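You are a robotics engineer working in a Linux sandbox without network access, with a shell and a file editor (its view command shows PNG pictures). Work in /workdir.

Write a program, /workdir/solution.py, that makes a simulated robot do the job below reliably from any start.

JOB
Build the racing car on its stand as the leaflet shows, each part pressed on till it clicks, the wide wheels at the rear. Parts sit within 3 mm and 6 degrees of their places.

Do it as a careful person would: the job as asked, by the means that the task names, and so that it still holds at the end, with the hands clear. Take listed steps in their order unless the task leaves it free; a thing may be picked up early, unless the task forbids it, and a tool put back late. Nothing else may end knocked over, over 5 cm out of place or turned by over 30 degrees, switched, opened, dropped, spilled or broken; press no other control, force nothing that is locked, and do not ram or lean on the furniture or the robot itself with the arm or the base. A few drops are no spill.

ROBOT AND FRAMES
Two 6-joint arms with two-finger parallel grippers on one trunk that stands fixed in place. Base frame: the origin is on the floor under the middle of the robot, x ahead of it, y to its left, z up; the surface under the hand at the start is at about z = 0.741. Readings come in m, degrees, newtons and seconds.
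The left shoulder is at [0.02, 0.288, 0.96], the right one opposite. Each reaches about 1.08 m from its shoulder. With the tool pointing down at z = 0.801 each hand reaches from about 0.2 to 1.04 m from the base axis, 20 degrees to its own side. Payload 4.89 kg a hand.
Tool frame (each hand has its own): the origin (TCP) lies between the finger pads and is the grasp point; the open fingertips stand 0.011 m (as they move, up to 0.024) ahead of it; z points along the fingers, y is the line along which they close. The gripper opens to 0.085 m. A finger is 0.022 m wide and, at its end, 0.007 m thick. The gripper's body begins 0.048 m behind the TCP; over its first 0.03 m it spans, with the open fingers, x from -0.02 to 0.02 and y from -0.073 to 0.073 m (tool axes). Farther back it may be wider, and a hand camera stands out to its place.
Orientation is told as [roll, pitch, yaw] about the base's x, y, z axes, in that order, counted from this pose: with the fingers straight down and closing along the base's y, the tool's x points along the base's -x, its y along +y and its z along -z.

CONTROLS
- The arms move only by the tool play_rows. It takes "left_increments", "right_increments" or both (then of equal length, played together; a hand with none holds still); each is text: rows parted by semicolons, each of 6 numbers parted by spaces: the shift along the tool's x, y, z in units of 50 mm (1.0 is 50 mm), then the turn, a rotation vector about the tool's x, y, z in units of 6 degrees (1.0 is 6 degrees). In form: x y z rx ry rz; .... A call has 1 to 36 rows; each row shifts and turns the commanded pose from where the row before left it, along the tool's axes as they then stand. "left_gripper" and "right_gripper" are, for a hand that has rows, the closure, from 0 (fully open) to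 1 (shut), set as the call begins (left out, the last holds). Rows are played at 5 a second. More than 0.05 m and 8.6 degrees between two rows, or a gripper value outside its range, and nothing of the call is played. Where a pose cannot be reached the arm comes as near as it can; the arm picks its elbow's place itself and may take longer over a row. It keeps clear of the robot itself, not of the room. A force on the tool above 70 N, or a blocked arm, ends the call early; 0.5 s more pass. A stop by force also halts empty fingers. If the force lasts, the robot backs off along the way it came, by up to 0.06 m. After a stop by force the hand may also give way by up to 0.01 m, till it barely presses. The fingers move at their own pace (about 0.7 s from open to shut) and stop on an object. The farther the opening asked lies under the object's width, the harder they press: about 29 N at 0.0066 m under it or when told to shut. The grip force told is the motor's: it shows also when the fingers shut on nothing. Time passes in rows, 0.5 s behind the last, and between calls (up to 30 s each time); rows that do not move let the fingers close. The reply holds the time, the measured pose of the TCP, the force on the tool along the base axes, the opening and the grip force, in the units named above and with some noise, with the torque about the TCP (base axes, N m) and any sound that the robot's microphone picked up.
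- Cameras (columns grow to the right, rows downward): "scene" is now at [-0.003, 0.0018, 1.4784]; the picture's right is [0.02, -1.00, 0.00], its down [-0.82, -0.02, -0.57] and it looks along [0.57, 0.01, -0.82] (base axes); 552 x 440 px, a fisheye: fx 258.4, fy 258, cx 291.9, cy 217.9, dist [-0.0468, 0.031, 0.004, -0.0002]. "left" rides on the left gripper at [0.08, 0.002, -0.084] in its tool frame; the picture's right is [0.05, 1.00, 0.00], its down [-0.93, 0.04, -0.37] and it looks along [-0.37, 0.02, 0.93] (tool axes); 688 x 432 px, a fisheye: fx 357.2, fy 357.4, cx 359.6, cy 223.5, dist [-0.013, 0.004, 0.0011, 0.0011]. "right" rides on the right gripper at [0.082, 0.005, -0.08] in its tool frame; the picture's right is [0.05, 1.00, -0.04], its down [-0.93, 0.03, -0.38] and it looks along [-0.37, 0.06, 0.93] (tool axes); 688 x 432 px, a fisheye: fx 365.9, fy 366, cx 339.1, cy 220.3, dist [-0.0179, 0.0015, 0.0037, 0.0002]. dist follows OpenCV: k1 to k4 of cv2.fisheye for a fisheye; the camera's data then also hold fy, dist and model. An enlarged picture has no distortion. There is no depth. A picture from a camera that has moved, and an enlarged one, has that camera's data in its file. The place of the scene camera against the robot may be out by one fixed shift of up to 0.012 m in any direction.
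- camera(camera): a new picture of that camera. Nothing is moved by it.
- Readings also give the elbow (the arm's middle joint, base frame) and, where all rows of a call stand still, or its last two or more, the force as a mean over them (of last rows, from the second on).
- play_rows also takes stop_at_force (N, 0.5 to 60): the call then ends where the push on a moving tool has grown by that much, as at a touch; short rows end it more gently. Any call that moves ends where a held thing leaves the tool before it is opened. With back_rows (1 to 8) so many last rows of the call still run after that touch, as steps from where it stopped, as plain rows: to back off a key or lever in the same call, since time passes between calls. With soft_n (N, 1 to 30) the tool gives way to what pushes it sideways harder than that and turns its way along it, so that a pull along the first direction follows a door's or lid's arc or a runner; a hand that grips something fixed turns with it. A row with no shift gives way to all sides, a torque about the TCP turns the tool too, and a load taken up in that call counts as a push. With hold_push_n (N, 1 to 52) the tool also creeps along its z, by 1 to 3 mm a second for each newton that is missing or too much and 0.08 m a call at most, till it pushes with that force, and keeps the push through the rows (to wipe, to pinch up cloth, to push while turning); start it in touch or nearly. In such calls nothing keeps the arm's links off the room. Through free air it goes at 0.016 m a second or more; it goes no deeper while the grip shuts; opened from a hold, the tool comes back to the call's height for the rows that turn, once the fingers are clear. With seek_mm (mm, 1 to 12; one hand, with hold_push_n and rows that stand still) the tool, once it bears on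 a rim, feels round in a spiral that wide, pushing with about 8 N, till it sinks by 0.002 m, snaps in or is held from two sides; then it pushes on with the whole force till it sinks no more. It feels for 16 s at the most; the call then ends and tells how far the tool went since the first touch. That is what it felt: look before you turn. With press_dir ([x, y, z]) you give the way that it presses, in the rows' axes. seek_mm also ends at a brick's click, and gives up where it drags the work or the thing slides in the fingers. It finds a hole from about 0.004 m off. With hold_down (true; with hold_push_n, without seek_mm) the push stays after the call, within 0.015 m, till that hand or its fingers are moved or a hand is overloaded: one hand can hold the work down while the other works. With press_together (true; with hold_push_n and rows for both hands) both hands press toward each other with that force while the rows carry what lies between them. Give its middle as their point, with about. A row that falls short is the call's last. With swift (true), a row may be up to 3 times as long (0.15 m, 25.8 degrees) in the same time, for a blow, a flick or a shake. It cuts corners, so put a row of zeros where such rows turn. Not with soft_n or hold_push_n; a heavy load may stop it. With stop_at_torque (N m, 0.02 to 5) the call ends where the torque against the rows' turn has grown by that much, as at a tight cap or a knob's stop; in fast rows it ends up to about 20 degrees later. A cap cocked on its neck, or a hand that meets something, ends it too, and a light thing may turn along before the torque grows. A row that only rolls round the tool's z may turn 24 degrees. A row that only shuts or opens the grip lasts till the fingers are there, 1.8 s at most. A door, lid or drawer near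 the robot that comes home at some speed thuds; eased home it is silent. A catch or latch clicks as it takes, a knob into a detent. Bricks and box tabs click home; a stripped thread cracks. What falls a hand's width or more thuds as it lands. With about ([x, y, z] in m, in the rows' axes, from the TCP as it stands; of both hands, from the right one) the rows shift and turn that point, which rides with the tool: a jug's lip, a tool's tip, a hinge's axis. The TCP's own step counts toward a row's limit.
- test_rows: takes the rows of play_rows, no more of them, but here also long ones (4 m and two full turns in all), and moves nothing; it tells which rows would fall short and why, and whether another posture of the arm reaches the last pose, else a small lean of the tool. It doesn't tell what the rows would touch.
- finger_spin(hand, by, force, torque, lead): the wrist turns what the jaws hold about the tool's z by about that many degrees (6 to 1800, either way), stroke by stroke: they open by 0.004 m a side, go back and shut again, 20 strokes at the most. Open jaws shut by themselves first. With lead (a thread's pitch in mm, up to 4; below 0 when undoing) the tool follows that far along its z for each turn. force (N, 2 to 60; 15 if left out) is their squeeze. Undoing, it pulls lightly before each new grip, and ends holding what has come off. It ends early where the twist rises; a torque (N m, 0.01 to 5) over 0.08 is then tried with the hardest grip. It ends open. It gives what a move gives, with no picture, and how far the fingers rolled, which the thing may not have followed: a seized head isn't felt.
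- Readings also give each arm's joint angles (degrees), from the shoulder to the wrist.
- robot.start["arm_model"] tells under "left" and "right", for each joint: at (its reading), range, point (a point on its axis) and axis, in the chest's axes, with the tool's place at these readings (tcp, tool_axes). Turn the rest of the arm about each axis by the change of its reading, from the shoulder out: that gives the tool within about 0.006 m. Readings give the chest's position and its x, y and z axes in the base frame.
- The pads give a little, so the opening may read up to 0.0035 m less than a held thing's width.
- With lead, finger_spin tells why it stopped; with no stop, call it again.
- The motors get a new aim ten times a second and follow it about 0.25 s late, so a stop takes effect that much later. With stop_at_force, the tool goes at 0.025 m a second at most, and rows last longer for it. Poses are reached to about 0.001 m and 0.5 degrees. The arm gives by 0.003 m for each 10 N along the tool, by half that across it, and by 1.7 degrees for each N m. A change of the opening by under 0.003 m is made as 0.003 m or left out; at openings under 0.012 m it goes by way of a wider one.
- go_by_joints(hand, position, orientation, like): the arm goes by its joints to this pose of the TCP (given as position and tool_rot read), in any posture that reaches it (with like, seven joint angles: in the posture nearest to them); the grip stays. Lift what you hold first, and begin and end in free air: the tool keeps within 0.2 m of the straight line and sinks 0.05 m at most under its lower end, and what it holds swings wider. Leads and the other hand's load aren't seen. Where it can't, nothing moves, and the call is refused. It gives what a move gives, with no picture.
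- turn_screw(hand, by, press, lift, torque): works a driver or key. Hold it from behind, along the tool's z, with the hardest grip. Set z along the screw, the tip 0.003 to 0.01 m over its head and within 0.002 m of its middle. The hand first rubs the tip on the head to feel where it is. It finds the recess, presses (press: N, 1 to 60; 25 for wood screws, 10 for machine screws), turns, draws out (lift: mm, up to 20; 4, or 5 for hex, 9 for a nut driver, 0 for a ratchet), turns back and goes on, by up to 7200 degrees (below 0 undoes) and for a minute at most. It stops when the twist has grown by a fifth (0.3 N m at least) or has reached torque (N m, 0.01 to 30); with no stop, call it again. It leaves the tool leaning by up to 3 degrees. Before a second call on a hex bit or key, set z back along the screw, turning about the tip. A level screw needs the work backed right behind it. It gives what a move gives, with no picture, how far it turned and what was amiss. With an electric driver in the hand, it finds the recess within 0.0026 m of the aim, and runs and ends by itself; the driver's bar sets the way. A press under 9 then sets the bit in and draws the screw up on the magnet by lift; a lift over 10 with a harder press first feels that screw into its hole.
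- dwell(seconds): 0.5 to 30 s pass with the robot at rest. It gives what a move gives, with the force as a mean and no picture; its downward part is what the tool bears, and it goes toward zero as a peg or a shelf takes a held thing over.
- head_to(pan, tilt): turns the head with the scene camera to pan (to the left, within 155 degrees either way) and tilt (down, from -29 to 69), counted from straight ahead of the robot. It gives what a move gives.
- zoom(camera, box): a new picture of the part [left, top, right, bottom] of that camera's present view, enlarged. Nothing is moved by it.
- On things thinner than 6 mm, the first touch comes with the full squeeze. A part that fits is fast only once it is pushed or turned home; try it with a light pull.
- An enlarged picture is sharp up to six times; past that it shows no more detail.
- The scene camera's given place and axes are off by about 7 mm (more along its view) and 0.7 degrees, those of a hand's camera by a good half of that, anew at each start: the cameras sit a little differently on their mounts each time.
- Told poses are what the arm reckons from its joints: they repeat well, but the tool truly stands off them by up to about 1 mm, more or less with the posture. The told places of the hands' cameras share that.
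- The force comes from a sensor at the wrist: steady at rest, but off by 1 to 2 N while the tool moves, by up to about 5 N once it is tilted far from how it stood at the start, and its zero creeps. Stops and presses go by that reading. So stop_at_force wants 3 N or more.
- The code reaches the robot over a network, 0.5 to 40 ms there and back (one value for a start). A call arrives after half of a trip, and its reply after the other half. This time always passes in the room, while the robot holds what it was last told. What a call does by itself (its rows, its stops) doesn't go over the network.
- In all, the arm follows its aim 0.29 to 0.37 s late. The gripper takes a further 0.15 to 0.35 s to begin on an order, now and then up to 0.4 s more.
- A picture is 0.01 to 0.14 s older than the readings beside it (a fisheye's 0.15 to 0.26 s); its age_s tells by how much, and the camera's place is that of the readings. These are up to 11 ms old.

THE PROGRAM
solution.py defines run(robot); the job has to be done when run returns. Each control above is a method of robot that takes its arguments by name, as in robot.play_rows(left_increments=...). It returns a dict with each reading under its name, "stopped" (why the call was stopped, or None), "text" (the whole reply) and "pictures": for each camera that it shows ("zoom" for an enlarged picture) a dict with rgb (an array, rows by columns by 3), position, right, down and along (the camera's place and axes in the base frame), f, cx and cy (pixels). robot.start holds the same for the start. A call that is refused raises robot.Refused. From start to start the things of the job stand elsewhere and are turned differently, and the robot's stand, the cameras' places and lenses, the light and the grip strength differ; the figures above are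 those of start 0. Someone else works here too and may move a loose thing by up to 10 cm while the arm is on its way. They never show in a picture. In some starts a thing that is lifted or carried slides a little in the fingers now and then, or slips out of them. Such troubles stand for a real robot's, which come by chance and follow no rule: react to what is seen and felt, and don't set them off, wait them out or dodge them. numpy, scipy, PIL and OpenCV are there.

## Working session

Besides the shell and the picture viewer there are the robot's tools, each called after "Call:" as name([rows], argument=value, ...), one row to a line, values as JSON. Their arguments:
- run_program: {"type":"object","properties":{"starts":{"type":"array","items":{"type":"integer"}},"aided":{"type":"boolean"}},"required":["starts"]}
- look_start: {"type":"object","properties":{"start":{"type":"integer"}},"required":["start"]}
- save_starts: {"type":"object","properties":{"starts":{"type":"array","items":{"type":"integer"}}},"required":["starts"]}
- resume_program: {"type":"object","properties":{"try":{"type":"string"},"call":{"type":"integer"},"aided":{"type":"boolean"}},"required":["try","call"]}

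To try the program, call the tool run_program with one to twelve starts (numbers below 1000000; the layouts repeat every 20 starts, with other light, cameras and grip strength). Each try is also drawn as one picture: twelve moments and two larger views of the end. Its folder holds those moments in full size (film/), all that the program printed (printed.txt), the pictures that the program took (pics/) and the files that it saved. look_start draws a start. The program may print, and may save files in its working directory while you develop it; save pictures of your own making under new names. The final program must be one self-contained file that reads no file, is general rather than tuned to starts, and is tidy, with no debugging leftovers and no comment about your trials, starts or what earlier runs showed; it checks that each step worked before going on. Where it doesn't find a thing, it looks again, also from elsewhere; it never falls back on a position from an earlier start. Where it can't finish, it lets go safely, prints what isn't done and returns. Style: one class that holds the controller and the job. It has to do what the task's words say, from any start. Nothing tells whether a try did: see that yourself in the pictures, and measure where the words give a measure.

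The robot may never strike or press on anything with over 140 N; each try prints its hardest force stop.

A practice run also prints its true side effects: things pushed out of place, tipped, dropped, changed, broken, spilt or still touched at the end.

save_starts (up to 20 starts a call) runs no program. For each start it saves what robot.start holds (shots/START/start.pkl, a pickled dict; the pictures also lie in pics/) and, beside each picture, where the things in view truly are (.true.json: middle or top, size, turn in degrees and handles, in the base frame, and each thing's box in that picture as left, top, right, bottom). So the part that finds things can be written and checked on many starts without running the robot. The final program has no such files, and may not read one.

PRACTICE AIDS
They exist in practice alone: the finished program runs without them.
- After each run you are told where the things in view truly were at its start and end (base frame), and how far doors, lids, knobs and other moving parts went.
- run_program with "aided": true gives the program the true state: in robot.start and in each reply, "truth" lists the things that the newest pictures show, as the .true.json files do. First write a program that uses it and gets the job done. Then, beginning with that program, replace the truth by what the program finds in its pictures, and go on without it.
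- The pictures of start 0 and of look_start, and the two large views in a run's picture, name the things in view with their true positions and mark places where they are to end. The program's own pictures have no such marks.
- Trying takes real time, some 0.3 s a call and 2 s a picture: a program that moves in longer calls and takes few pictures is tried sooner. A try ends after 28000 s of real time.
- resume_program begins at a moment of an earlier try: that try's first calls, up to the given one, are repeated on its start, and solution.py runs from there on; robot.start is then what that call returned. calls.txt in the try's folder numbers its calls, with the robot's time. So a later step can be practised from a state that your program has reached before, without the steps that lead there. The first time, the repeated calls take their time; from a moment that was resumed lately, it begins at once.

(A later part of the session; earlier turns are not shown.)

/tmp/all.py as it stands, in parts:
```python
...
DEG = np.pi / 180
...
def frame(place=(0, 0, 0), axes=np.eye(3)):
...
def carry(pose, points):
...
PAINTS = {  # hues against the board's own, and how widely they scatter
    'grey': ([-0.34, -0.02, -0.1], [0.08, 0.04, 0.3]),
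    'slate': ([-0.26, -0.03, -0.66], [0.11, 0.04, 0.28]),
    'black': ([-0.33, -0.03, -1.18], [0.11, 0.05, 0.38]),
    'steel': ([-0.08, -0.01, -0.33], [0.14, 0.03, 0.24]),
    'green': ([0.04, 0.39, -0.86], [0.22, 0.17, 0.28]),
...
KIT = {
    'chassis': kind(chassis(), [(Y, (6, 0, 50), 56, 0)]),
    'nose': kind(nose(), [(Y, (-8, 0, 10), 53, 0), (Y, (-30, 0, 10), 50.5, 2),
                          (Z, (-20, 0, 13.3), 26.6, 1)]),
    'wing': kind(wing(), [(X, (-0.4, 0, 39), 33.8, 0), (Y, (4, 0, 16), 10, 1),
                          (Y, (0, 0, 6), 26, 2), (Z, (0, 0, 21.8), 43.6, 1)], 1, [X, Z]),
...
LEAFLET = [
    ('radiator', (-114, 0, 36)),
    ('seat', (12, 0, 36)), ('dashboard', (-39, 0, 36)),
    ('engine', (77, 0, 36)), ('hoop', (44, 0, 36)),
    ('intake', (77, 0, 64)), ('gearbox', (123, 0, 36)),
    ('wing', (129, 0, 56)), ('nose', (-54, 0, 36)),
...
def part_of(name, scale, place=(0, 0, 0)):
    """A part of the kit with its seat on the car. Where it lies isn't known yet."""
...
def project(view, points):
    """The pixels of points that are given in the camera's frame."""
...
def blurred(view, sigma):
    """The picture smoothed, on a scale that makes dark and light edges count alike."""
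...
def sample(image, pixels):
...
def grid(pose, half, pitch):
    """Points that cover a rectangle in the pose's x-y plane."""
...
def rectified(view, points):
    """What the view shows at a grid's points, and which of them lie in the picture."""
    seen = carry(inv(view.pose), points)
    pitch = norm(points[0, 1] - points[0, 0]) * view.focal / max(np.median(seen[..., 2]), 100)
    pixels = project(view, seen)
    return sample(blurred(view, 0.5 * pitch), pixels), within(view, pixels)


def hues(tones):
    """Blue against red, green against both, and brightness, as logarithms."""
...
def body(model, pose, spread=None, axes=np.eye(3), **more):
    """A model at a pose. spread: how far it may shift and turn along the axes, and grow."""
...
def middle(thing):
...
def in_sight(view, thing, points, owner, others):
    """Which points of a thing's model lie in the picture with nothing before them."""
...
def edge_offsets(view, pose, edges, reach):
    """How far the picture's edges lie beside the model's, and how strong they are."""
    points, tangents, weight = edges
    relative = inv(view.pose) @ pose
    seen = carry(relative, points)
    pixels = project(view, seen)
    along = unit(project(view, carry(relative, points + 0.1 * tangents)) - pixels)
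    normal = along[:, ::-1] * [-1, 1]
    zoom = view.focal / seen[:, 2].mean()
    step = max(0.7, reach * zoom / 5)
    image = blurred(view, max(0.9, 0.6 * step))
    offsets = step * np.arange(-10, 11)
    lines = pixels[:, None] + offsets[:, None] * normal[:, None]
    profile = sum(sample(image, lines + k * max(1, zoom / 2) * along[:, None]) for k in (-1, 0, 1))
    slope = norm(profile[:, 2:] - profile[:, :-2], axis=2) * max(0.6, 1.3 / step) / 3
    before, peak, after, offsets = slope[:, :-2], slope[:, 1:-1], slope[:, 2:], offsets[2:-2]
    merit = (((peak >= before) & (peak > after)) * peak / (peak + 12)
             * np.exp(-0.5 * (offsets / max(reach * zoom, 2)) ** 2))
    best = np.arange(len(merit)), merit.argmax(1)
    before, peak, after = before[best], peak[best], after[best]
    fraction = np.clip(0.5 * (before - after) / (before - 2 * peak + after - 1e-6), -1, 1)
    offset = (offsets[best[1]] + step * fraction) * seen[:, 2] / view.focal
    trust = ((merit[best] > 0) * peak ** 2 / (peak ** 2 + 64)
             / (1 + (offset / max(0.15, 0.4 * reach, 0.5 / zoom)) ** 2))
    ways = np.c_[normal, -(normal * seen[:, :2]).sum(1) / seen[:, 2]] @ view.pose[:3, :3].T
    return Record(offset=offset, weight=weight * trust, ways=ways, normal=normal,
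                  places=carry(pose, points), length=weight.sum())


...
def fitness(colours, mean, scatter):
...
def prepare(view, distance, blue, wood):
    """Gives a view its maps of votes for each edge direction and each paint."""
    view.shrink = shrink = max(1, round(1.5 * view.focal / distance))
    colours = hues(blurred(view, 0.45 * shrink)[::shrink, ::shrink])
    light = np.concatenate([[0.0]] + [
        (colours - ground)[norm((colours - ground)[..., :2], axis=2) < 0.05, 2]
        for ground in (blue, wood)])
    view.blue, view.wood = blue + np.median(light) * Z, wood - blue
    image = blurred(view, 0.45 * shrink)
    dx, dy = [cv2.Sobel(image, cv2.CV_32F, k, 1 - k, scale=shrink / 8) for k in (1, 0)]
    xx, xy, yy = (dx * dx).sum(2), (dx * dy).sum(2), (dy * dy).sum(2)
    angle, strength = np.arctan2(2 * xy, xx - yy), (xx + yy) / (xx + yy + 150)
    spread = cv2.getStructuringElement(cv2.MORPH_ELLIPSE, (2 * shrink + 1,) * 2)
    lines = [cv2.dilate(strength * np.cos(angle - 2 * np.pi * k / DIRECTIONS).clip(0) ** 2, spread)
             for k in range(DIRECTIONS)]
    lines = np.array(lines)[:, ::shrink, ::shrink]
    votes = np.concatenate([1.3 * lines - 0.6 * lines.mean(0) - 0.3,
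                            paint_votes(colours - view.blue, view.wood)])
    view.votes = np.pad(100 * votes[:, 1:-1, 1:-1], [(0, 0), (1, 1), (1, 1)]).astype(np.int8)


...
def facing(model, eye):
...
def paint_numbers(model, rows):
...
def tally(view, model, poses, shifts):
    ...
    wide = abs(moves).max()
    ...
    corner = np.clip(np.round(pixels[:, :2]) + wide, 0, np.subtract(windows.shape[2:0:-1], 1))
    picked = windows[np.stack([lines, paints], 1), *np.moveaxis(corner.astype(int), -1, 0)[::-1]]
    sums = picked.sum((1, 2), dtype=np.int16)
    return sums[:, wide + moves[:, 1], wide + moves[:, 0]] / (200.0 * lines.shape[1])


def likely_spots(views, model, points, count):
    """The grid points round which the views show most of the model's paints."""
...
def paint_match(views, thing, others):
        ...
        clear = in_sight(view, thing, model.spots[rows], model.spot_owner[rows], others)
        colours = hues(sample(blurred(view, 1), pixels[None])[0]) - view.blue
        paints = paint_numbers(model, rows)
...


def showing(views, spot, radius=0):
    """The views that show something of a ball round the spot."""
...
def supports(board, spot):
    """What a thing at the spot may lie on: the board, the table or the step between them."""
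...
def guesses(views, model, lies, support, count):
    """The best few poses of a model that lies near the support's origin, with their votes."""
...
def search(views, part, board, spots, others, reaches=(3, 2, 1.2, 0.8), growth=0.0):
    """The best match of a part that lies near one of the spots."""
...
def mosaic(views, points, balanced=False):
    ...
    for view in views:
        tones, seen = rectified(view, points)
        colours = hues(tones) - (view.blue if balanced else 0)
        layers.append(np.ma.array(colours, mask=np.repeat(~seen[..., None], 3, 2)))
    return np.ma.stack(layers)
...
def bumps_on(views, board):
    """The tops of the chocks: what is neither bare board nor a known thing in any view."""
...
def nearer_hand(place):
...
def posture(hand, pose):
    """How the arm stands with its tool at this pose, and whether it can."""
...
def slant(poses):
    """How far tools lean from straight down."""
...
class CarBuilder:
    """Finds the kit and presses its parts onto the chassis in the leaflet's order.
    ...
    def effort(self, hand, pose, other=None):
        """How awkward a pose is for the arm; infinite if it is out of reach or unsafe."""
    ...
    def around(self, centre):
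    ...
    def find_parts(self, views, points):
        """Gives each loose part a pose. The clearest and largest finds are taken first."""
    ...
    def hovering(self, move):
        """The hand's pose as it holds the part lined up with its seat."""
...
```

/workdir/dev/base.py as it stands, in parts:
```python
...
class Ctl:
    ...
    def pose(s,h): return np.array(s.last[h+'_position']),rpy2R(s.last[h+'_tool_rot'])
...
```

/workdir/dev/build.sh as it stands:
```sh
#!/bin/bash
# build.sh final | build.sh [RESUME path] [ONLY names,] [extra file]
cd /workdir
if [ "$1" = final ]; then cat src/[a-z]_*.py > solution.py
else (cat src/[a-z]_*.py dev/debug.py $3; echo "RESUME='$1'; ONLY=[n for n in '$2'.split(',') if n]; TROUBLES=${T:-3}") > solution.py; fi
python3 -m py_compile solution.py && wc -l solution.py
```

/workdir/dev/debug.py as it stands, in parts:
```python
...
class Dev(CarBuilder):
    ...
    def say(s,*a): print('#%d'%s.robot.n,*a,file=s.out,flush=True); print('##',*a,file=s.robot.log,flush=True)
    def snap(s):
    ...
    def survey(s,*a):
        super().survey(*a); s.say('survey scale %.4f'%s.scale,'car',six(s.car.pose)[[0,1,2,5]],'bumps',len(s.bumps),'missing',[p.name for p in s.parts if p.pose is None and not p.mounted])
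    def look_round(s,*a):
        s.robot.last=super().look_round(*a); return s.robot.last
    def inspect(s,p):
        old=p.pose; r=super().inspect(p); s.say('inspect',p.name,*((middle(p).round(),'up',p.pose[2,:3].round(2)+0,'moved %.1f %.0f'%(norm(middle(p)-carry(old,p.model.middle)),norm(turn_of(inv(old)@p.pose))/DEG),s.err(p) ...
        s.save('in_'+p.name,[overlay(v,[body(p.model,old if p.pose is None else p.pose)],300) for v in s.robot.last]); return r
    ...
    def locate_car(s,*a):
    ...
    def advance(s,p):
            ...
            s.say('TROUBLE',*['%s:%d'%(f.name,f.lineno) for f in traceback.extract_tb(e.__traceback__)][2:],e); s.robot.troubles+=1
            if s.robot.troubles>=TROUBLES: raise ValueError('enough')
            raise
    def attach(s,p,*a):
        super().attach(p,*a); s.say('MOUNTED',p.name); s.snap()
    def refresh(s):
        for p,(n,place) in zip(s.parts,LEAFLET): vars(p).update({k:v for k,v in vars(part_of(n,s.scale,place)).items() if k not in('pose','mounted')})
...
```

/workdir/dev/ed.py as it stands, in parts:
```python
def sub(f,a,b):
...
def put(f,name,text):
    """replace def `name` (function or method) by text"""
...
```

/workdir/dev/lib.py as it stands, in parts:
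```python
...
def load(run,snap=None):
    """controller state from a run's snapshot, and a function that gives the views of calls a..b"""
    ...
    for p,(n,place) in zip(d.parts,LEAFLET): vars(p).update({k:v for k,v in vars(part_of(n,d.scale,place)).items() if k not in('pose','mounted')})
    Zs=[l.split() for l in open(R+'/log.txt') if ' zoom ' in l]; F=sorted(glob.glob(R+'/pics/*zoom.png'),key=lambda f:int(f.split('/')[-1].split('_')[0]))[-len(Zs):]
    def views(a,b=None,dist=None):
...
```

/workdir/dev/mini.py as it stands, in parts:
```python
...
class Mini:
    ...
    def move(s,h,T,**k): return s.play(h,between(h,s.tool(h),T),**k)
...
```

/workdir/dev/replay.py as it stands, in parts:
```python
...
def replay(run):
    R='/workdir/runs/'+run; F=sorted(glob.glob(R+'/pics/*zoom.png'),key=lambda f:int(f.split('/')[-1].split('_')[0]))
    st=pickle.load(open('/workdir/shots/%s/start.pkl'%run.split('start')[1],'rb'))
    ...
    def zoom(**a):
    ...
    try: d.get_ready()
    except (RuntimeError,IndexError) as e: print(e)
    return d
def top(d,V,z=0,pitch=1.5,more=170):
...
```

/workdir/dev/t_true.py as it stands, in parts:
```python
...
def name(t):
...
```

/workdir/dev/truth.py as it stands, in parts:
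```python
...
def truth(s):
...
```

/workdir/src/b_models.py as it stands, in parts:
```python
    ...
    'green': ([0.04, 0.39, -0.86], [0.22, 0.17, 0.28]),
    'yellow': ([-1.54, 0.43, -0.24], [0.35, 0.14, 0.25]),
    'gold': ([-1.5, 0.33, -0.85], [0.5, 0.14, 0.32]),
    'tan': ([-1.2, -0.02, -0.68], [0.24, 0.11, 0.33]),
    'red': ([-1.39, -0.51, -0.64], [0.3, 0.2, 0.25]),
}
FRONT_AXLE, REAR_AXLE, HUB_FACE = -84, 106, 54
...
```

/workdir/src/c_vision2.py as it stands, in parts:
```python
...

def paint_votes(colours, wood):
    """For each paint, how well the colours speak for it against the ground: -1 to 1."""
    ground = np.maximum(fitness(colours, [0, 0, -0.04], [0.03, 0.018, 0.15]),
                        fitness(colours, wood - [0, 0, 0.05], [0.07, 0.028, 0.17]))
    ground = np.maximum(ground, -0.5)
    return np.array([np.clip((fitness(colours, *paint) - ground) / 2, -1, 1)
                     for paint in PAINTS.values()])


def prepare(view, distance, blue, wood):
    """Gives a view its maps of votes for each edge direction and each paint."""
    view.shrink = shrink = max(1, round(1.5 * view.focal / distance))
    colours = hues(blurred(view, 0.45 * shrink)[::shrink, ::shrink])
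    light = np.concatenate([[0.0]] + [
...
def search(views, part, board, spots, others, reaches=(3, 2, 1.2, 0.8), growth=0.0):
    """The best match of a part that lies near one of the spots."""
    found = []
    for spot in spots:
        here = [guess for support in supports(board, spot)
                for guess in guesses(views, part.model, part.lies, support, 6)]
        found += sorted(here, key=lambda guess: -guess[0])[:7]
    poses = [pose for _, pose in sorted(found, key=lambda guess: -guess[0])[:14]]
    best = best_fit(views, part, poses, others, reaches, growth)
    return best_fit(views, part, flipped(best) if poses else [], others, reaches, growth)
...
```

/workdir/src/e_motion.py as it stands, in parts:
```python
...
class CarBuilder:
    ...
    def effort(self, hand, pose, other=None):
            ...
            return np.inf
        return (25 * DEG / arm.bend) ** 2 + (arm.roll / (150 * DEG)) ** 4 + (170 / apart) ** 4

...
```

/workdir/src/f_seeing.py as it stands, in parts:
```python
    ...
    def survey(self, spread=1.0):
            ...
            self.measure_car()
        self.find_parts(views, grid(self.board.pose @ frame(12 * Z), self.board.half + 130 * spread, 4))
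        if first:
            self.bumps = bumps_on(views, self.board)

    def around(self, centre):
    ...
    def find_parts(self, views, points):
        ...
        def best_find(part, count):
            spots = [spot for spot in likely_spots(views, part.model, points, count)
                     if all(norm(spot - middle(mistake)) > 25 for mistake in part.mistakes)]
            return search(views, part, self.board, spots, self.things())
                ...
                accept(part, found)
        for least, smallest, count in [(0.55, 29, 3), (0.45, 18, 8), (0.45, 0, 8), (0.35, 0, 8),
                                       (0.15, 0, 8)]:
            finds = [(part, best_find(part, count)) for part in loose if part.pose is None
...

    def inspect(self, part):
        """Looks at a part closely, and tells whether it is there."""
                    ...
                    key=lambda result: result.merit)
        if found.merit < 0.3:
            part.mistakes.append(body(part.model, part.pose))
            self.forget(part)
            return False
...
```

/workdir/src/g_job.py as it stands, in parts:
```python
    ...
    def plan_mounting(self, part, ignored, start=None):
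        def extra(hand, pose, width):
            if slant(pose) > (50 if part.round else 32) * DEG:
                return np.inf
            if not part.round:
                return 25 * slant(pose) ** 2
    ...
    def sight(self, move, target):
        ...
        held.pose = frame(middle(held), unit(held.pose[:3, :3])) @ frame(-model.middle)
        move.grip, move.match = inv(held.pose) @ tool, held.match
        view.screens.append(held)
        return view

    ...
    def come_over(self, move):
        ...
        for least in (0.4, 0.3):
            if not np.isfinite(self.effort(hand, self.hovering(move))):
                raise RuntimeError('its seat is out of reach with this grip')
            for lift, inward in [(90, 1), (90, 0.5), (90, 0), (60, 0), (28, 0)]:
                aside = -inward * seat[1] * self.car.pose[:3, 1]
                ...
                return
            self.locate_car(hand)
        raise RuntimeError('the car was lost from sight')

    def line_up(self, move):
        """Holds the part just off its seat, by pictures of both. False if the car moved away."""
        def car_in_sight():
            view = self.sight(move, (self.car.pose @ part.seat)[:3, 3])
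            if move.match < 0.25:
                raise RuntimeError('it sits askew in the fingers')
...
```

View /workdir/pics/m.png

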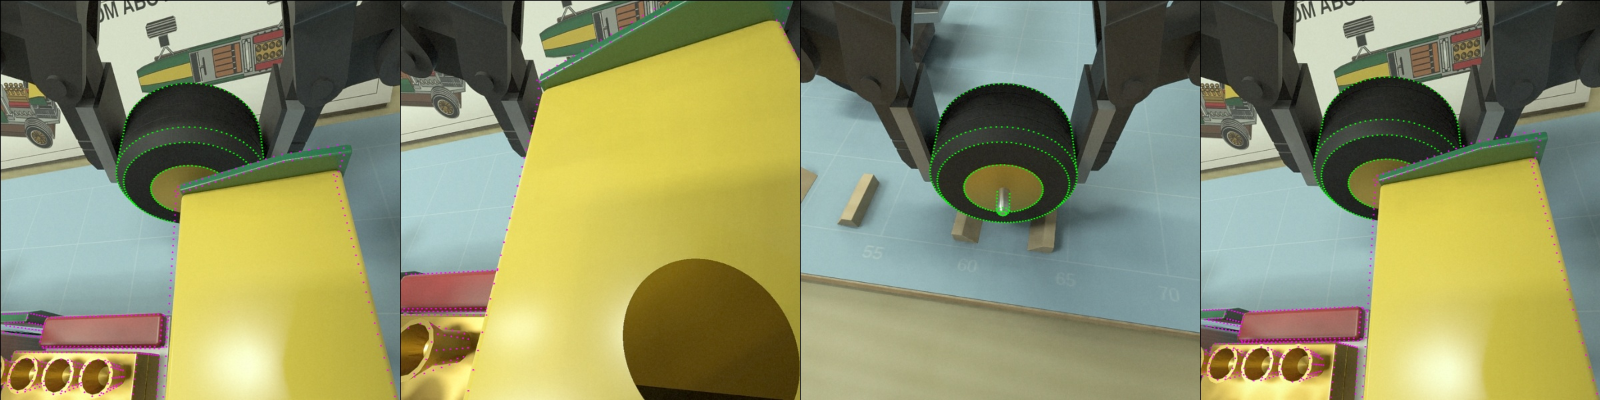

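```bash
cd /workdir && grep -B3 -A3 "m \[0. 0. 0. 0" runs/02[23]_start{1,3,4,5,6,7,9,12,14}/out.txt 2>/dev/null | cut -c1-190; cat > /tmp/t.py <<'E'
import sys; sys.path.insert(0,'/workdir/dev')
from replay import *
d,views=load('023_start13'); V=views(10,36,470)[-16:]; c=np.array([663,148,760.]); ims=[]
for v in showing(V,c):
    u=project(v,carry(inv(v.pose),c)); print(hues(sample(blurred(v,2),u[None,None]))[0,0]-v.blue,v.wood,v.votes[8:,int(u[1]/v.shrink),int(u[0]/v.shrink)])
cv2.imwrite('/workdir/pics/m.png',top(d,V,8,1.2,80))
E
python3 /tmp/t.py
```

```text
runs/022_start4/out.txt-#49 inspect radiator [805.  93. 750.] up [-1.    0.    0.01] moved 0.7 4 [-0.5 -0.1 -0.5] m0.73
runs/022_start4/out.txt-#49 pick radiator left w25.6+14 tip [2.9 0.  9.4] z [-0.71  0.   -0.71] x [ 0.7  0.  -0.7] slant 44 45
runs/022_start4/out.txt-#55   held w25.6 fix [-0.02 -0.09  0.15 -0.15  0.09 -0.01] match 0.65
runs/022_start4/out.txt:#59   sight [0. 0. 0. 0. 0. 0.] m [0. 0. 0. 0. 0. 0.]
runs/022_start4/out.txt-#69 inspect radiator [765. 107. 751.] up [0. 0. 1.] moved 0.6 180 [0.1 0.2 0.5] m0.67
runs/022_start4/out.txt-#69 pick radiator right w25.6+14 tip [0. 0. 5.] z [ 0.  0. -1.] x [-1.  0.  0.] slant 0 0
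runs/022_start4/out.txt-#76   held w25.6 fix [-0.12  0.27 -0.01  0.    0.    0.11] match 0.81
[-1.76  0.22 -0.86] [-0.91  0.05  0.29] [-100 -100 -100 -100 -100   19  100   16 -100]
[-1.8   0.24 -0.73] [-0.91  0.05  0.29] [-100 -100 -100 -100 -100   20  100 -100 -100]
[-1.77  0.26 -0.61] [-0.91  0.05  0.29] [-100 -100 -100 -100 -100  100  100 -100 -100]
[-1.86  0.3  -0.59] [-0.91  0.05  0.29] [-100 -100 -100 -100 -100    8  100 -100 -100]
[-1.87  0.31 -0.3 ] [-0.91  0.05  0.29] [-100 -100 -100 -100 -100  100   76 -100 -100]
[-1.89  0.32 -0.31] [-0.91  0.05  0.29] [-100 -100 -100 -100 -100  100   86 -100 -100]
[-1.77  0.24 -0.59] [-0.91  0.05  0.29] [-100 -100 -100 -100 -100  100  100 -100 -100]
[-1.75  0.25 -0.72] [-0.91  0.05  0.29] [-100 -100 -100 -100 -100  100  100  -50 -100]
[-1.84  0.29 -0.79] [-0.93  0.05  0.09] [-100 -100 -100 -100 -100   99  100 -100 -100]
```

View /workdir/pics/m.png

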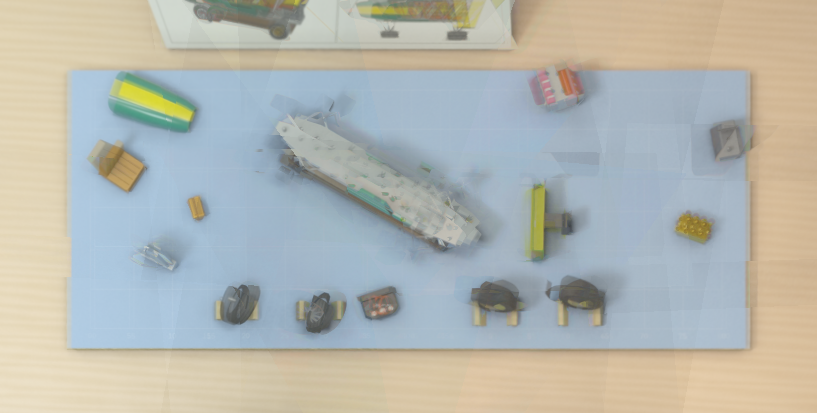

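```bash
cd /workdir && cat > /tmp/e2.py <<'E'
import sys; sys.path.insert(0,'/workdir/dev')
from ed import *
A,B,C,C2,D,E,F,G=['src/'+n+'.py' for n in 'a_geom b_models c_vision c_vision2 d_arm e_motion f_seeing g_job'.split()]
put(C,'blurred','''
def blurred(view, level):
    """The picture smoothed, on a scale that makes dark and light edges count alike."""
    return cv2.GaussianBlur(16 * np.sqrt(view.rgb.astype(np.float32) + 8), (0, 0), 0.9 * level)


def level_of(sigma):
    return 2 ** round(np.log2(max(sigma / 0.9, 1)))


def tones(view, sigma, pixels):
    """The smoothed picture's values at these pixels."""
    level = level_of(sigma)
    if level not in view.blurs:
        view.blurs[level] = (200 * blurred(view, level)[::level, ::level]).astype(np.uint16)
    return sample(view.blurs[level], pixels / level).astype(np.float32) / 200
''')
sub(C,'sample(blurred(view, 0.5 * pitch), pixels)','tones(view, 0.5 * pitch, pixels)')
put(C,'hues','''
def hues(values):
    """Blue against red, green against both, and brightness, as logarithms."""
    mix = np.array([[-1, 0, 1], [-0.5, 1, -0.5], [1 / 3] * 3], np.float32)
    return 2 * np.log(values / 256) @ mix.T
''')
sub(C,'''    image = blurred(view, max(0.9, 0.6 * step))
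''','')
sub(C,'''    profile = sum(sample(image, lines + k * max(1, zoom / 2) * along[:, None]) for k in (-1, 0, 1))
''','''    aside = max(1, zoom / 2) * along[:, None]
    profile = sum(tones(view, 0.6 * step, lines + k * aside) for k in (-1, 0, 1))
''')
sub(C2,'''    colours = hues(blurred(view, 0.45 * shrink)[::shrink, ::shrink])
''','''    image = blurred(view, level_of(0.45 * shrink))
    colours = hues(image[::shrink, ::shrink])
''')
sub(C2,'''    image = blurred(view, 0.45 * shrink)
''','')
sub(C2,'sample(blurred(view, 1), pixels[None])[0]','tones(view, 1, pixels[None])[0]')
sub(C2,'''    picked = windows[np.stack([lines, paints], 1), *np.moveaxis(corner.astype(int), -1, 0)[::-1]]
    sums = picked.sum((1, 2), dtype=np.int16)
''','''    picks = zip(np.stack([lines, paints], 1), *np.moveaxis(corner.astype(int), -1, 0)[::-1])
    sums = np.array([windows[pick].sum((0, 1), dtype=np.int16) for pick in picks])
''')
sub(C2,'''        tones, seen = rectified(view, points)
        colours = hues(tones) - (view.blue if balanced else 0)
''','''        values, seen = rectified(view, points)
        colours = hues(values) - np.float32(view.blue if balanced else 0)
''')
E
python3 /tmp/e2.py; cat dev/truth.py; cat > dev/tiles.py <<'E'
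"""survey views of every start that was run"""
from lib import *
import lib, replay as rp
ALL={int(r.split('start')[1]):r.split('/')[-1] for r in sorted(glob.glob('/workdir/runs/02[2-9]_*')+glob.glob('/workdir/runs/0[3-9]*')) if len(glob.glob(r+'/pics/*zoom.png'))>=19 and open(r+'/log.txt').read(2)=='1 '}
def tiles(s):
    class Stop(Exception): pass
    def stop(*a): raise IndexError('')
    f=CarBuilder.measure_car; CarBuilder.measure_car=stop
    d=rp.replay(ALL[s]); CarBuilder.measure_car=f
    d.board.pose[2,3]=d.car.pose[2,3]; d.parts=[part_of(n,d.scale,p) for n,p in LEAFLET]
    return d,d.V[-16:]
def places(s,name):
    return [np.array(t['centre'])*1000 for t in truth(s) if all(w in t['name'] for w in name.split())]
E
sed -i 's/except (RuntimeError,IndexError) as e: print(e)/except (RuntimeError,IndexError) as e: print(e,end="")/' dev/replay.py
cat > dev/t_paint.py <<'E'
from tiles import *
out=[]
for s in list(ALL)[int(sys.argv[1])::2]:
    d,V=tiles(s); L=[('chassis',d.car,1)]
    for n in KIT:
        for c in places(s,n)[:1] if n!='chassis' else []:
            p=[p for p in d.parts if p.name==n][0]; f=search(V,p,d.board,[c],[d.car]); L.append((n,f,f.merit))
    for n,t,m in L:
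        C={}
        for v in showing(V,middle(t),-10):
            rows=facing(t.model,carry(inv(t.pose),v.pose[:3,3]))[::1+len(t.model.spots)//1000]; rows=rows[in_sight(v,t,t.model.spots[rows],t.model.spot_owner[rows],[])]
            if len(rows)<3: continue
            col=hues(tones(v,1,project(v,carry(inv(v.pose)@t.pose,t.model.spots[rows]))[None])[0])-v.blue
            for k,c in zip(paint_numbers(t.model,rows),col): C.setdefault(list(PAINTS)[k],[]).append(c)
        out+=[(s,n,k,m,np.median(c,0),V[0].wood) for k,c in C.items() if len(c)>150]
pickle.dump(out,open('/tmp/paint%s.pkl'%sys.argv[1],'wb'))
E
cd dev; (timeout 560 python3 t_paint.py 0 & timeout 560 python3 t_paint.py 1; wait); python3 - <<'E'
import pickle,numpy as np,collections
np.set_printoptions(suppress=True,precision=2,linewidth=200)
D=collections.defaultdict(list)
for k in '01':
    for s,n,p,m,c,w in pickle.load(open('/tmp/paint%s.pkl'%k,'rb')): D[p,n].append(np.r_[c,m]); D['wood',''].append(np.r_[w,0])
for k in sorted(D):
    a=np.array(D[k]); print(k,len(a),a.mean(0)[:3],a.std(0)[:3],a.min(0),a.max(0)[:3])
print(np.array(D['tan','radiator']).T)
E
```

```text
import json
def truth(s):
    T={}
    for c in ['scene','left','right']:
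        for t in json.load(open(f'/workdir/shots/{s}/pics/000_{c}.true.json'))['things']:
            T[(t['name'],tuple(t['centre']))]=t
    return [t for k,t in sorted(T.items())]
('black', 'chassis') 15 [-0.31 -0.02 -1.19] [0.06 0.02 0.1 ] [-0.44 -0.05 -1.41  1.  ] [-0.18  0.01 -1.07]
('black', 'dashboard') 15 [-0.34 -0.02 -0.83] [0.05 0.02 0.17] [-0.44 -0.06 -1.22  0.64] [-0.23  0.01 -0.61]
('black', 'front wheel') 15 [-0.32 -0.02 -1.29] [0.05 0.02 0.07] [-0.44 -0.05 -1.45  0.66] [-0.24  0.01 -1.18]
('black', 'rear wheel') 15 [-0.34 -0.02 -1.3 ] [0.05 0.02 0.05] [-0.46 -0.05 -1.42  0.64] [-0.25  0.02 -1.21]
('black', 'wing') 13 [-0.2  -0.01 -1.24] [0.08 0.01 0.16] [-0.34 -0.03 -1.53  0.39] [-0.08  0.01 -0.97]
('gold', 'intake') 15 [-1.63  0.36 -0.9 ] [0.26 0.13 0.1 ] [-2.19  0.14 -1.07  0.37] [-1.2   0.62 -0.73]
('green', 'chassis') 12 [ 0.02  0.31 -0.98] [0.07 0.06 0.08] [-0.11  0.22 -1.14  1.  ] [ 0.13  0.44 -0.88]
('green', 'nose') 15 [ 0.13  0.45 -0.8 ] [0.09 0.05 0.06] [-0.03  0.3  -0.91  0.62] [ 0.25  0.52 -0.69]
('green', 'wing') 3 [ 0.14  0.26 -0.87] [0.05 0.09 0.06] [ 0.08  0.18 -0.94  0.39] [ 0.21  0.38 -0.79]
('grey', 'chassis') 15 [-0.34 -0.01 -0.03] [0.05 0.02 0.03] [-0.44 -0.05 -0.1   1.  ] [-0.26  0.03  0.05]
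('grey', 'engine') 15 [-0.33 -0.01 -0.24] [0.05 0.02 0.13] [-0.44 -0.05 -0.41  0.46] [-0.25  0.01  0.02]
('red', 'engine') 12 [-1.5  -0.36 -0.67] [0.41 0.19 0.12] [-2.45 -0.62 -0.96  0.46] [-0.96 -0.05 -0.53]
('slate', 'gearbox') 15 [-0.28 -0.02 -0.68] [0.05 0.02 0.09] [-0.38 -0.05 -0.85  0.56] [-0.21  0.   -0.52]
('steel', 'hoop') 15 [ 0.02 -0.   -0.38] [0.02 0.   0.04] [-0.03 -0.01 -0.45  0.4 ] [ 0.06  0.   -0.29]
('tan', 'radiator') 15 [-1.16  0.05 -0.58] [0.26 0.1  0.11] [-1.64 -0.1  -0.77  0.39] [-0.66  0.23 -0.35]
('tan', 'seat') 15 [-1.21  0.01 -0.71] [0.24 0.11 0.08] [-1.72 -0.17 -0.81  0.51] [-0.83  0.22 -0.54]
('wood', '') 249 [-0.71  0.07  0.07] [0.11 0.04 0.11] [-0.91 -0.03 -0.1   0.  ] [-0.54  0.12  0.29]
('yellow', 'nose') 15 [-1.6   0.52 -0.14] [0.51 0.24 0.13] [-2.94  0.25 -0.46  0.62] [-0.79  1.17  0.01]
('yellow', 'wing') 14 [-1.16  0.32 -0.46] [0.34 0.15 0.13] [-1.85  0.1  -0.66  0.39] [-0.78  0.62 -0.25]
[[-1.53 -1.16 -1.48 -1.14 -1.05 -1.3  -1.03 -1.04 -1.24 -0.9  -0.91 -0.66 -1.64 -1.   -1.33]
 [ 0.22 -0.04  0.21  0.01 -0.1   0.08  0.07  0.02  0.11 -0.1   0.1  -0.05  0.23 -0.03  0.02]
 [-0.77 -0.35 -0.48 -0.67 -0.62 -0.57 -0.69 -0.56 -0.68 -0.49 -0.51 -0.59 -0.67 -0.53 -0.46]
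 [ 0.53  0.5   0.65  0.55  0.72  0.84  0.7   0.64  0.73  0.65  0.62  0.39  0.51  0.58  0.73]]
```

```bash
cd /workdir && cat > /tmp/e3.py <<'E'
import sys; sys.path.insert(0,'/workdir/dev')
from ed import *
A,B,C,C2,D,E,F,G=['src/'+n+'.py' for n in 'a_geom b_models c_vision c_vision2 d_arm e_motion f_seeing g_job'.split()]
sub(B,'''    'yellow': ([-1.54, 0.43, -0.24], [0.35, 0.14, 0.25]),
    'gold': ([-1.5, 0.33, -0.85], [0.5, 0.14, 0.32]),
    'tan': ([-1.2, -0.02, -0.68], [0.24, 0.11, 0.33]),
    'red': ([-1.39, -0.51, -0.64], [0.3, 0.2, 0.25]),
''','''    'yellow': ([-1.08, 0.31, -0.3], [0.2, 0.11, 0.27]),
    'gold': ([-1.12, 0.23, -0.85], [0.22, 0.1, 0.32]),
    'tan': ([-1.06, 0.01, -0.66], [0.2, 0.1, 0.28]),
    'red': ([-1.12, -0.3, -0.66], [0.18, 0.18, 0.25]),
''')
put(C2,'paint_votes','''
def paint_votes(colours, wood):
    """For each paint, how well the colours speak for it against the ground: -1 to 1.

    All colours of one hue count alike once they are vivid.
    """
    ground = np.maximum(fitness(colours, [0, 0, -0.04], [0.03, 0.018, 0.15]),
                        fitness(colours, wood - [0, 0, 0.05], [0.07, 0.028, 0.17])).clip(-0.5)
    tint = (colours - PAINTS['grey'][0]) * [1, 1, 0]
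    colours = colours - tint * (1 - 0.9 / norm(tint, axis=-1, keepdims=True).clip(0.9))
    return np.array([np.clip((fitness(colours, *paint) - ground) / 2, -1, 1)
                     for paint in PAINTS.values()], np.float32)
''')
sub(C2,'''    found = []
    for spot in spots:
        here = [guess for support in supports(board, spot)
                for guess in guesses(views, part.model, part.lies, support, 6)]
        found += sorted(here, key=lambda guess: -guess[0])[:7]
    poses = [pose for _, pose in sorted(found, key=lambda guess: -guess[0])[:14]]
''','''    firsts, rest = [], []
    for spot in spots:
        here = sorted((guess for support in supports(board, spot)
                       for guess in guesses(views, part.model, part.lies, support, 6)),
                      key=lambda guess: -guess[0])
        firsts += here[:1]
        rest += here[1:7]
    rest.sort(key=lambda guess: -guess[0])
    poses = [pose for _, pose in firsts + rest[:6 + len(spots)]]
''')
sub(F,'''        for least, smallest, count in [(0.55, 29, 3), (0.45, 18, 8), (0.45, 0, 8), (0.35, 0, 8),
                                       (0.15, 0, 8)]:''','''        for least, smallest, count in [(0.55, 29, 3), (0.5, 18, 8), (0.55, 0, 8), (0.4, 0, 24),
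                                       (0.22, 0, 24)]:''')
sub(F,'''        self.find_parts(views, grid(self.board.pose @ frame(12 * Z), self.board.half + 130 * spread, 4))
        if first:
            self.bumps = bumps_on(views, self.board)
''','''        points = grid(self.board.pose @ frame(12 * Z), self.board.half + 130 * spread, 4)
        self.find_parts(views, points)
        if first:
            self.bumps = bumps_on(views, self.board)
        return views, points
''')
sub(F,'def inspect(self, part):','def inspect(self, part, least=0.42):')
sub(F,'''        if found.merit < 0.3:
            part.mistakes.append(body(part.model, part.pose))
''','''        if found.merit < least:
            pose = found.pose if found.merit > 0.3 else part.pose
            part.mistakes.append(body(part.model, pose, merit=found.merit))
''')
put(F,'locate','''
    def hunt(self, part, views, points):
        """Inspects the likeliest finds in these views, and tells whether the part was one."""
        for _ in range(3):
            self.find_parts(views, points)
            if part.pose is None or self.inspect(part):
                break
        return part.pose is not None

    def locate(self, part):
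        """Makes sure where a part lies, and looks for it ever farther afield if need be."""
        if self.inspect(part):
            return
        if (spot := part.last_seen) is not None:
            if norm((spot - (self.car.pose @ part.seat)[:3, 3])[:2]) < 120:
                self.locate_car()
                part.pose = self.car.pose @ part.seat
                if self.inspect(part):
                    return
            views = self.look_round(nearer_hand(spot), spot, 400, 170)
            if self.hunt(part, views, self.around(spot)):
                return
        if any(self.hunt(part, *self.survey(spread)) for spread in (1.0, 1.25)):
            return
        if part.mistakes:
            part.pose = max(part.mistakes, key=lambda mistake: mistake.merit).pose
        if not self.inspect(part, 0.3):
            raise RuntimeError('it was not found')
''')
sub(F,'''            spots = [spot for spot in likely_spots(views, part.model, points, count)
                     if all(norm(spot - middle(mistake)) > 25 for mistake in part.mistakes)]''','''            spots = [spot for spot in likely_spots(views, part.model, points, count)
                     if all(norm(spot - middle(mistake)) > 15 for mistake in part.mistakes)]''')
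sub(E,'(25 * DEG / arm.bend) ** 2','(26 * DEG / arm.bend) ** 4')
sub(G,'''            if slant(pose) > (50 if part.round else 32) * DEG:
                return np.inf
''','''            if (slant(pose) > (50 if part.round else 32) * DEG
                    or not posture(hand, frame(30 * Z) @ pose).fine):
                return np.inf
''')
sub(G,'''            if not np.isfinite(self.effort(hand, self.hovering(move))):
                raise RuntimeError('its seat is out of reach with this grip')
''','')
sub(G,'''            self.locate_car(hand)
        raise''','''            self.locate_car(hand)
            if not np.isfinite(self.effort(hand, self.hovering(move))):
                raise RuntimeError('its seat is out of reach with this grip')
        raise''')
sub(G,'''        move.grip, move.match = inv(held.pose) @ tool, held.match
        view.screens.append(held)
''','''        move.askew = False
        if held.length > 2 * model.radius:
            move.grip, move.askew = inv(held.pose) @ tool, held.match < 0.28
        view.screens.append(body(model, tool @ inv(move.grip)))
''')
sub(G,'if move.match < 0.25:','if move.askew:')
sub('dev/debug.py','''def inspect(s,p):
        old=p.pose; r=super().inspect(p);''','''def inspect(s,p,*a):
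        if p.pose is None: return False
        old=p.pose; r=super().inspect(p,*a);''')
E
python3 /tmp/e3.py; cat > dev/t_find.py <<'E'
from tiles import *
import resource
M={}
_bf=best_fit
def bf(*a):
    r=_bf(*a); M[r.pose.tobytes()]=r.merit; return r
lib.best_fit=bf
for s in eval(sys.argv[1]):
    t0=time.time(); d,V=tiles(s); d.find_parts(V,grid(d.board.pose@frame(12*Z),d.board.half+130,4)); out=[]
    for p in d.parts:
        if p.pose is None: out.append(p.name+' MISSING'); continue
        e=min([norm(c-middle(p)) for c in places(s,p.name)] or [0]); m=M[p.pose.tobytes()]
        if m<.55 or e>6: out.append('%s %.2f%s'%(p.name[:4],m,' ERR %.0f'%e if e>6 else ''))
    print(s,'%.0fs'%(time.time()-t0),resource.getrusage(0).ru_maxrss//1024,*out,flush=True); del d,V
    import gc; gc.collect()
E
cd dev; (timeout 570 python3 t_find.py "list(ALL)[::2]" & timeout 570 python3 t_find.py "list(ALL)[1::2]"; wait)
```

```text
1 34s 260 hoop 0.55
2 56s 269
3 48s 273 radi 0.50 hoop 0.40
4 37s 280
5 33s 273 hoop 0.54
6 30s 288 hoop 0.52
11 30s 288 radi 0.43 hoop 0.51
10 65s 283 hoop 0.47 gear 0.62 ERR 9
13 52s 288 hoop 0.49 inta 0.54 wing 0.51
12 29s 283
15 28s 288
14 33s 283 hoop 0.52
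8 29s 288
7 31s 286
9 60s 286 engi 0.51
```

```bash
cd /workdir && python3 - <<'E'
import sys; sys.path.insert(0,'/workdir/dev')
from ed import *
sub('dev/debug.py',"super().survey(*a); s.say(","r=super().survey(*a); s.say(")
sub('dev/debug.py',"if p.pose is None and not p.mounted])\n","if p.pose is None and not p.mounted]); return r\n")
sub('dev/debug.py',"            if s.robot.troubles>=TROUBLES:","            s.snap()\n            if s.robot.troubles>=TROUBLES:")
E
T=5 dev/build.sh; free -m | head -2
```

```text
2236 solution.py
               total        used        free      shared  buff/cache   available
Mem:            3983         346        3413          13         450        3637
```

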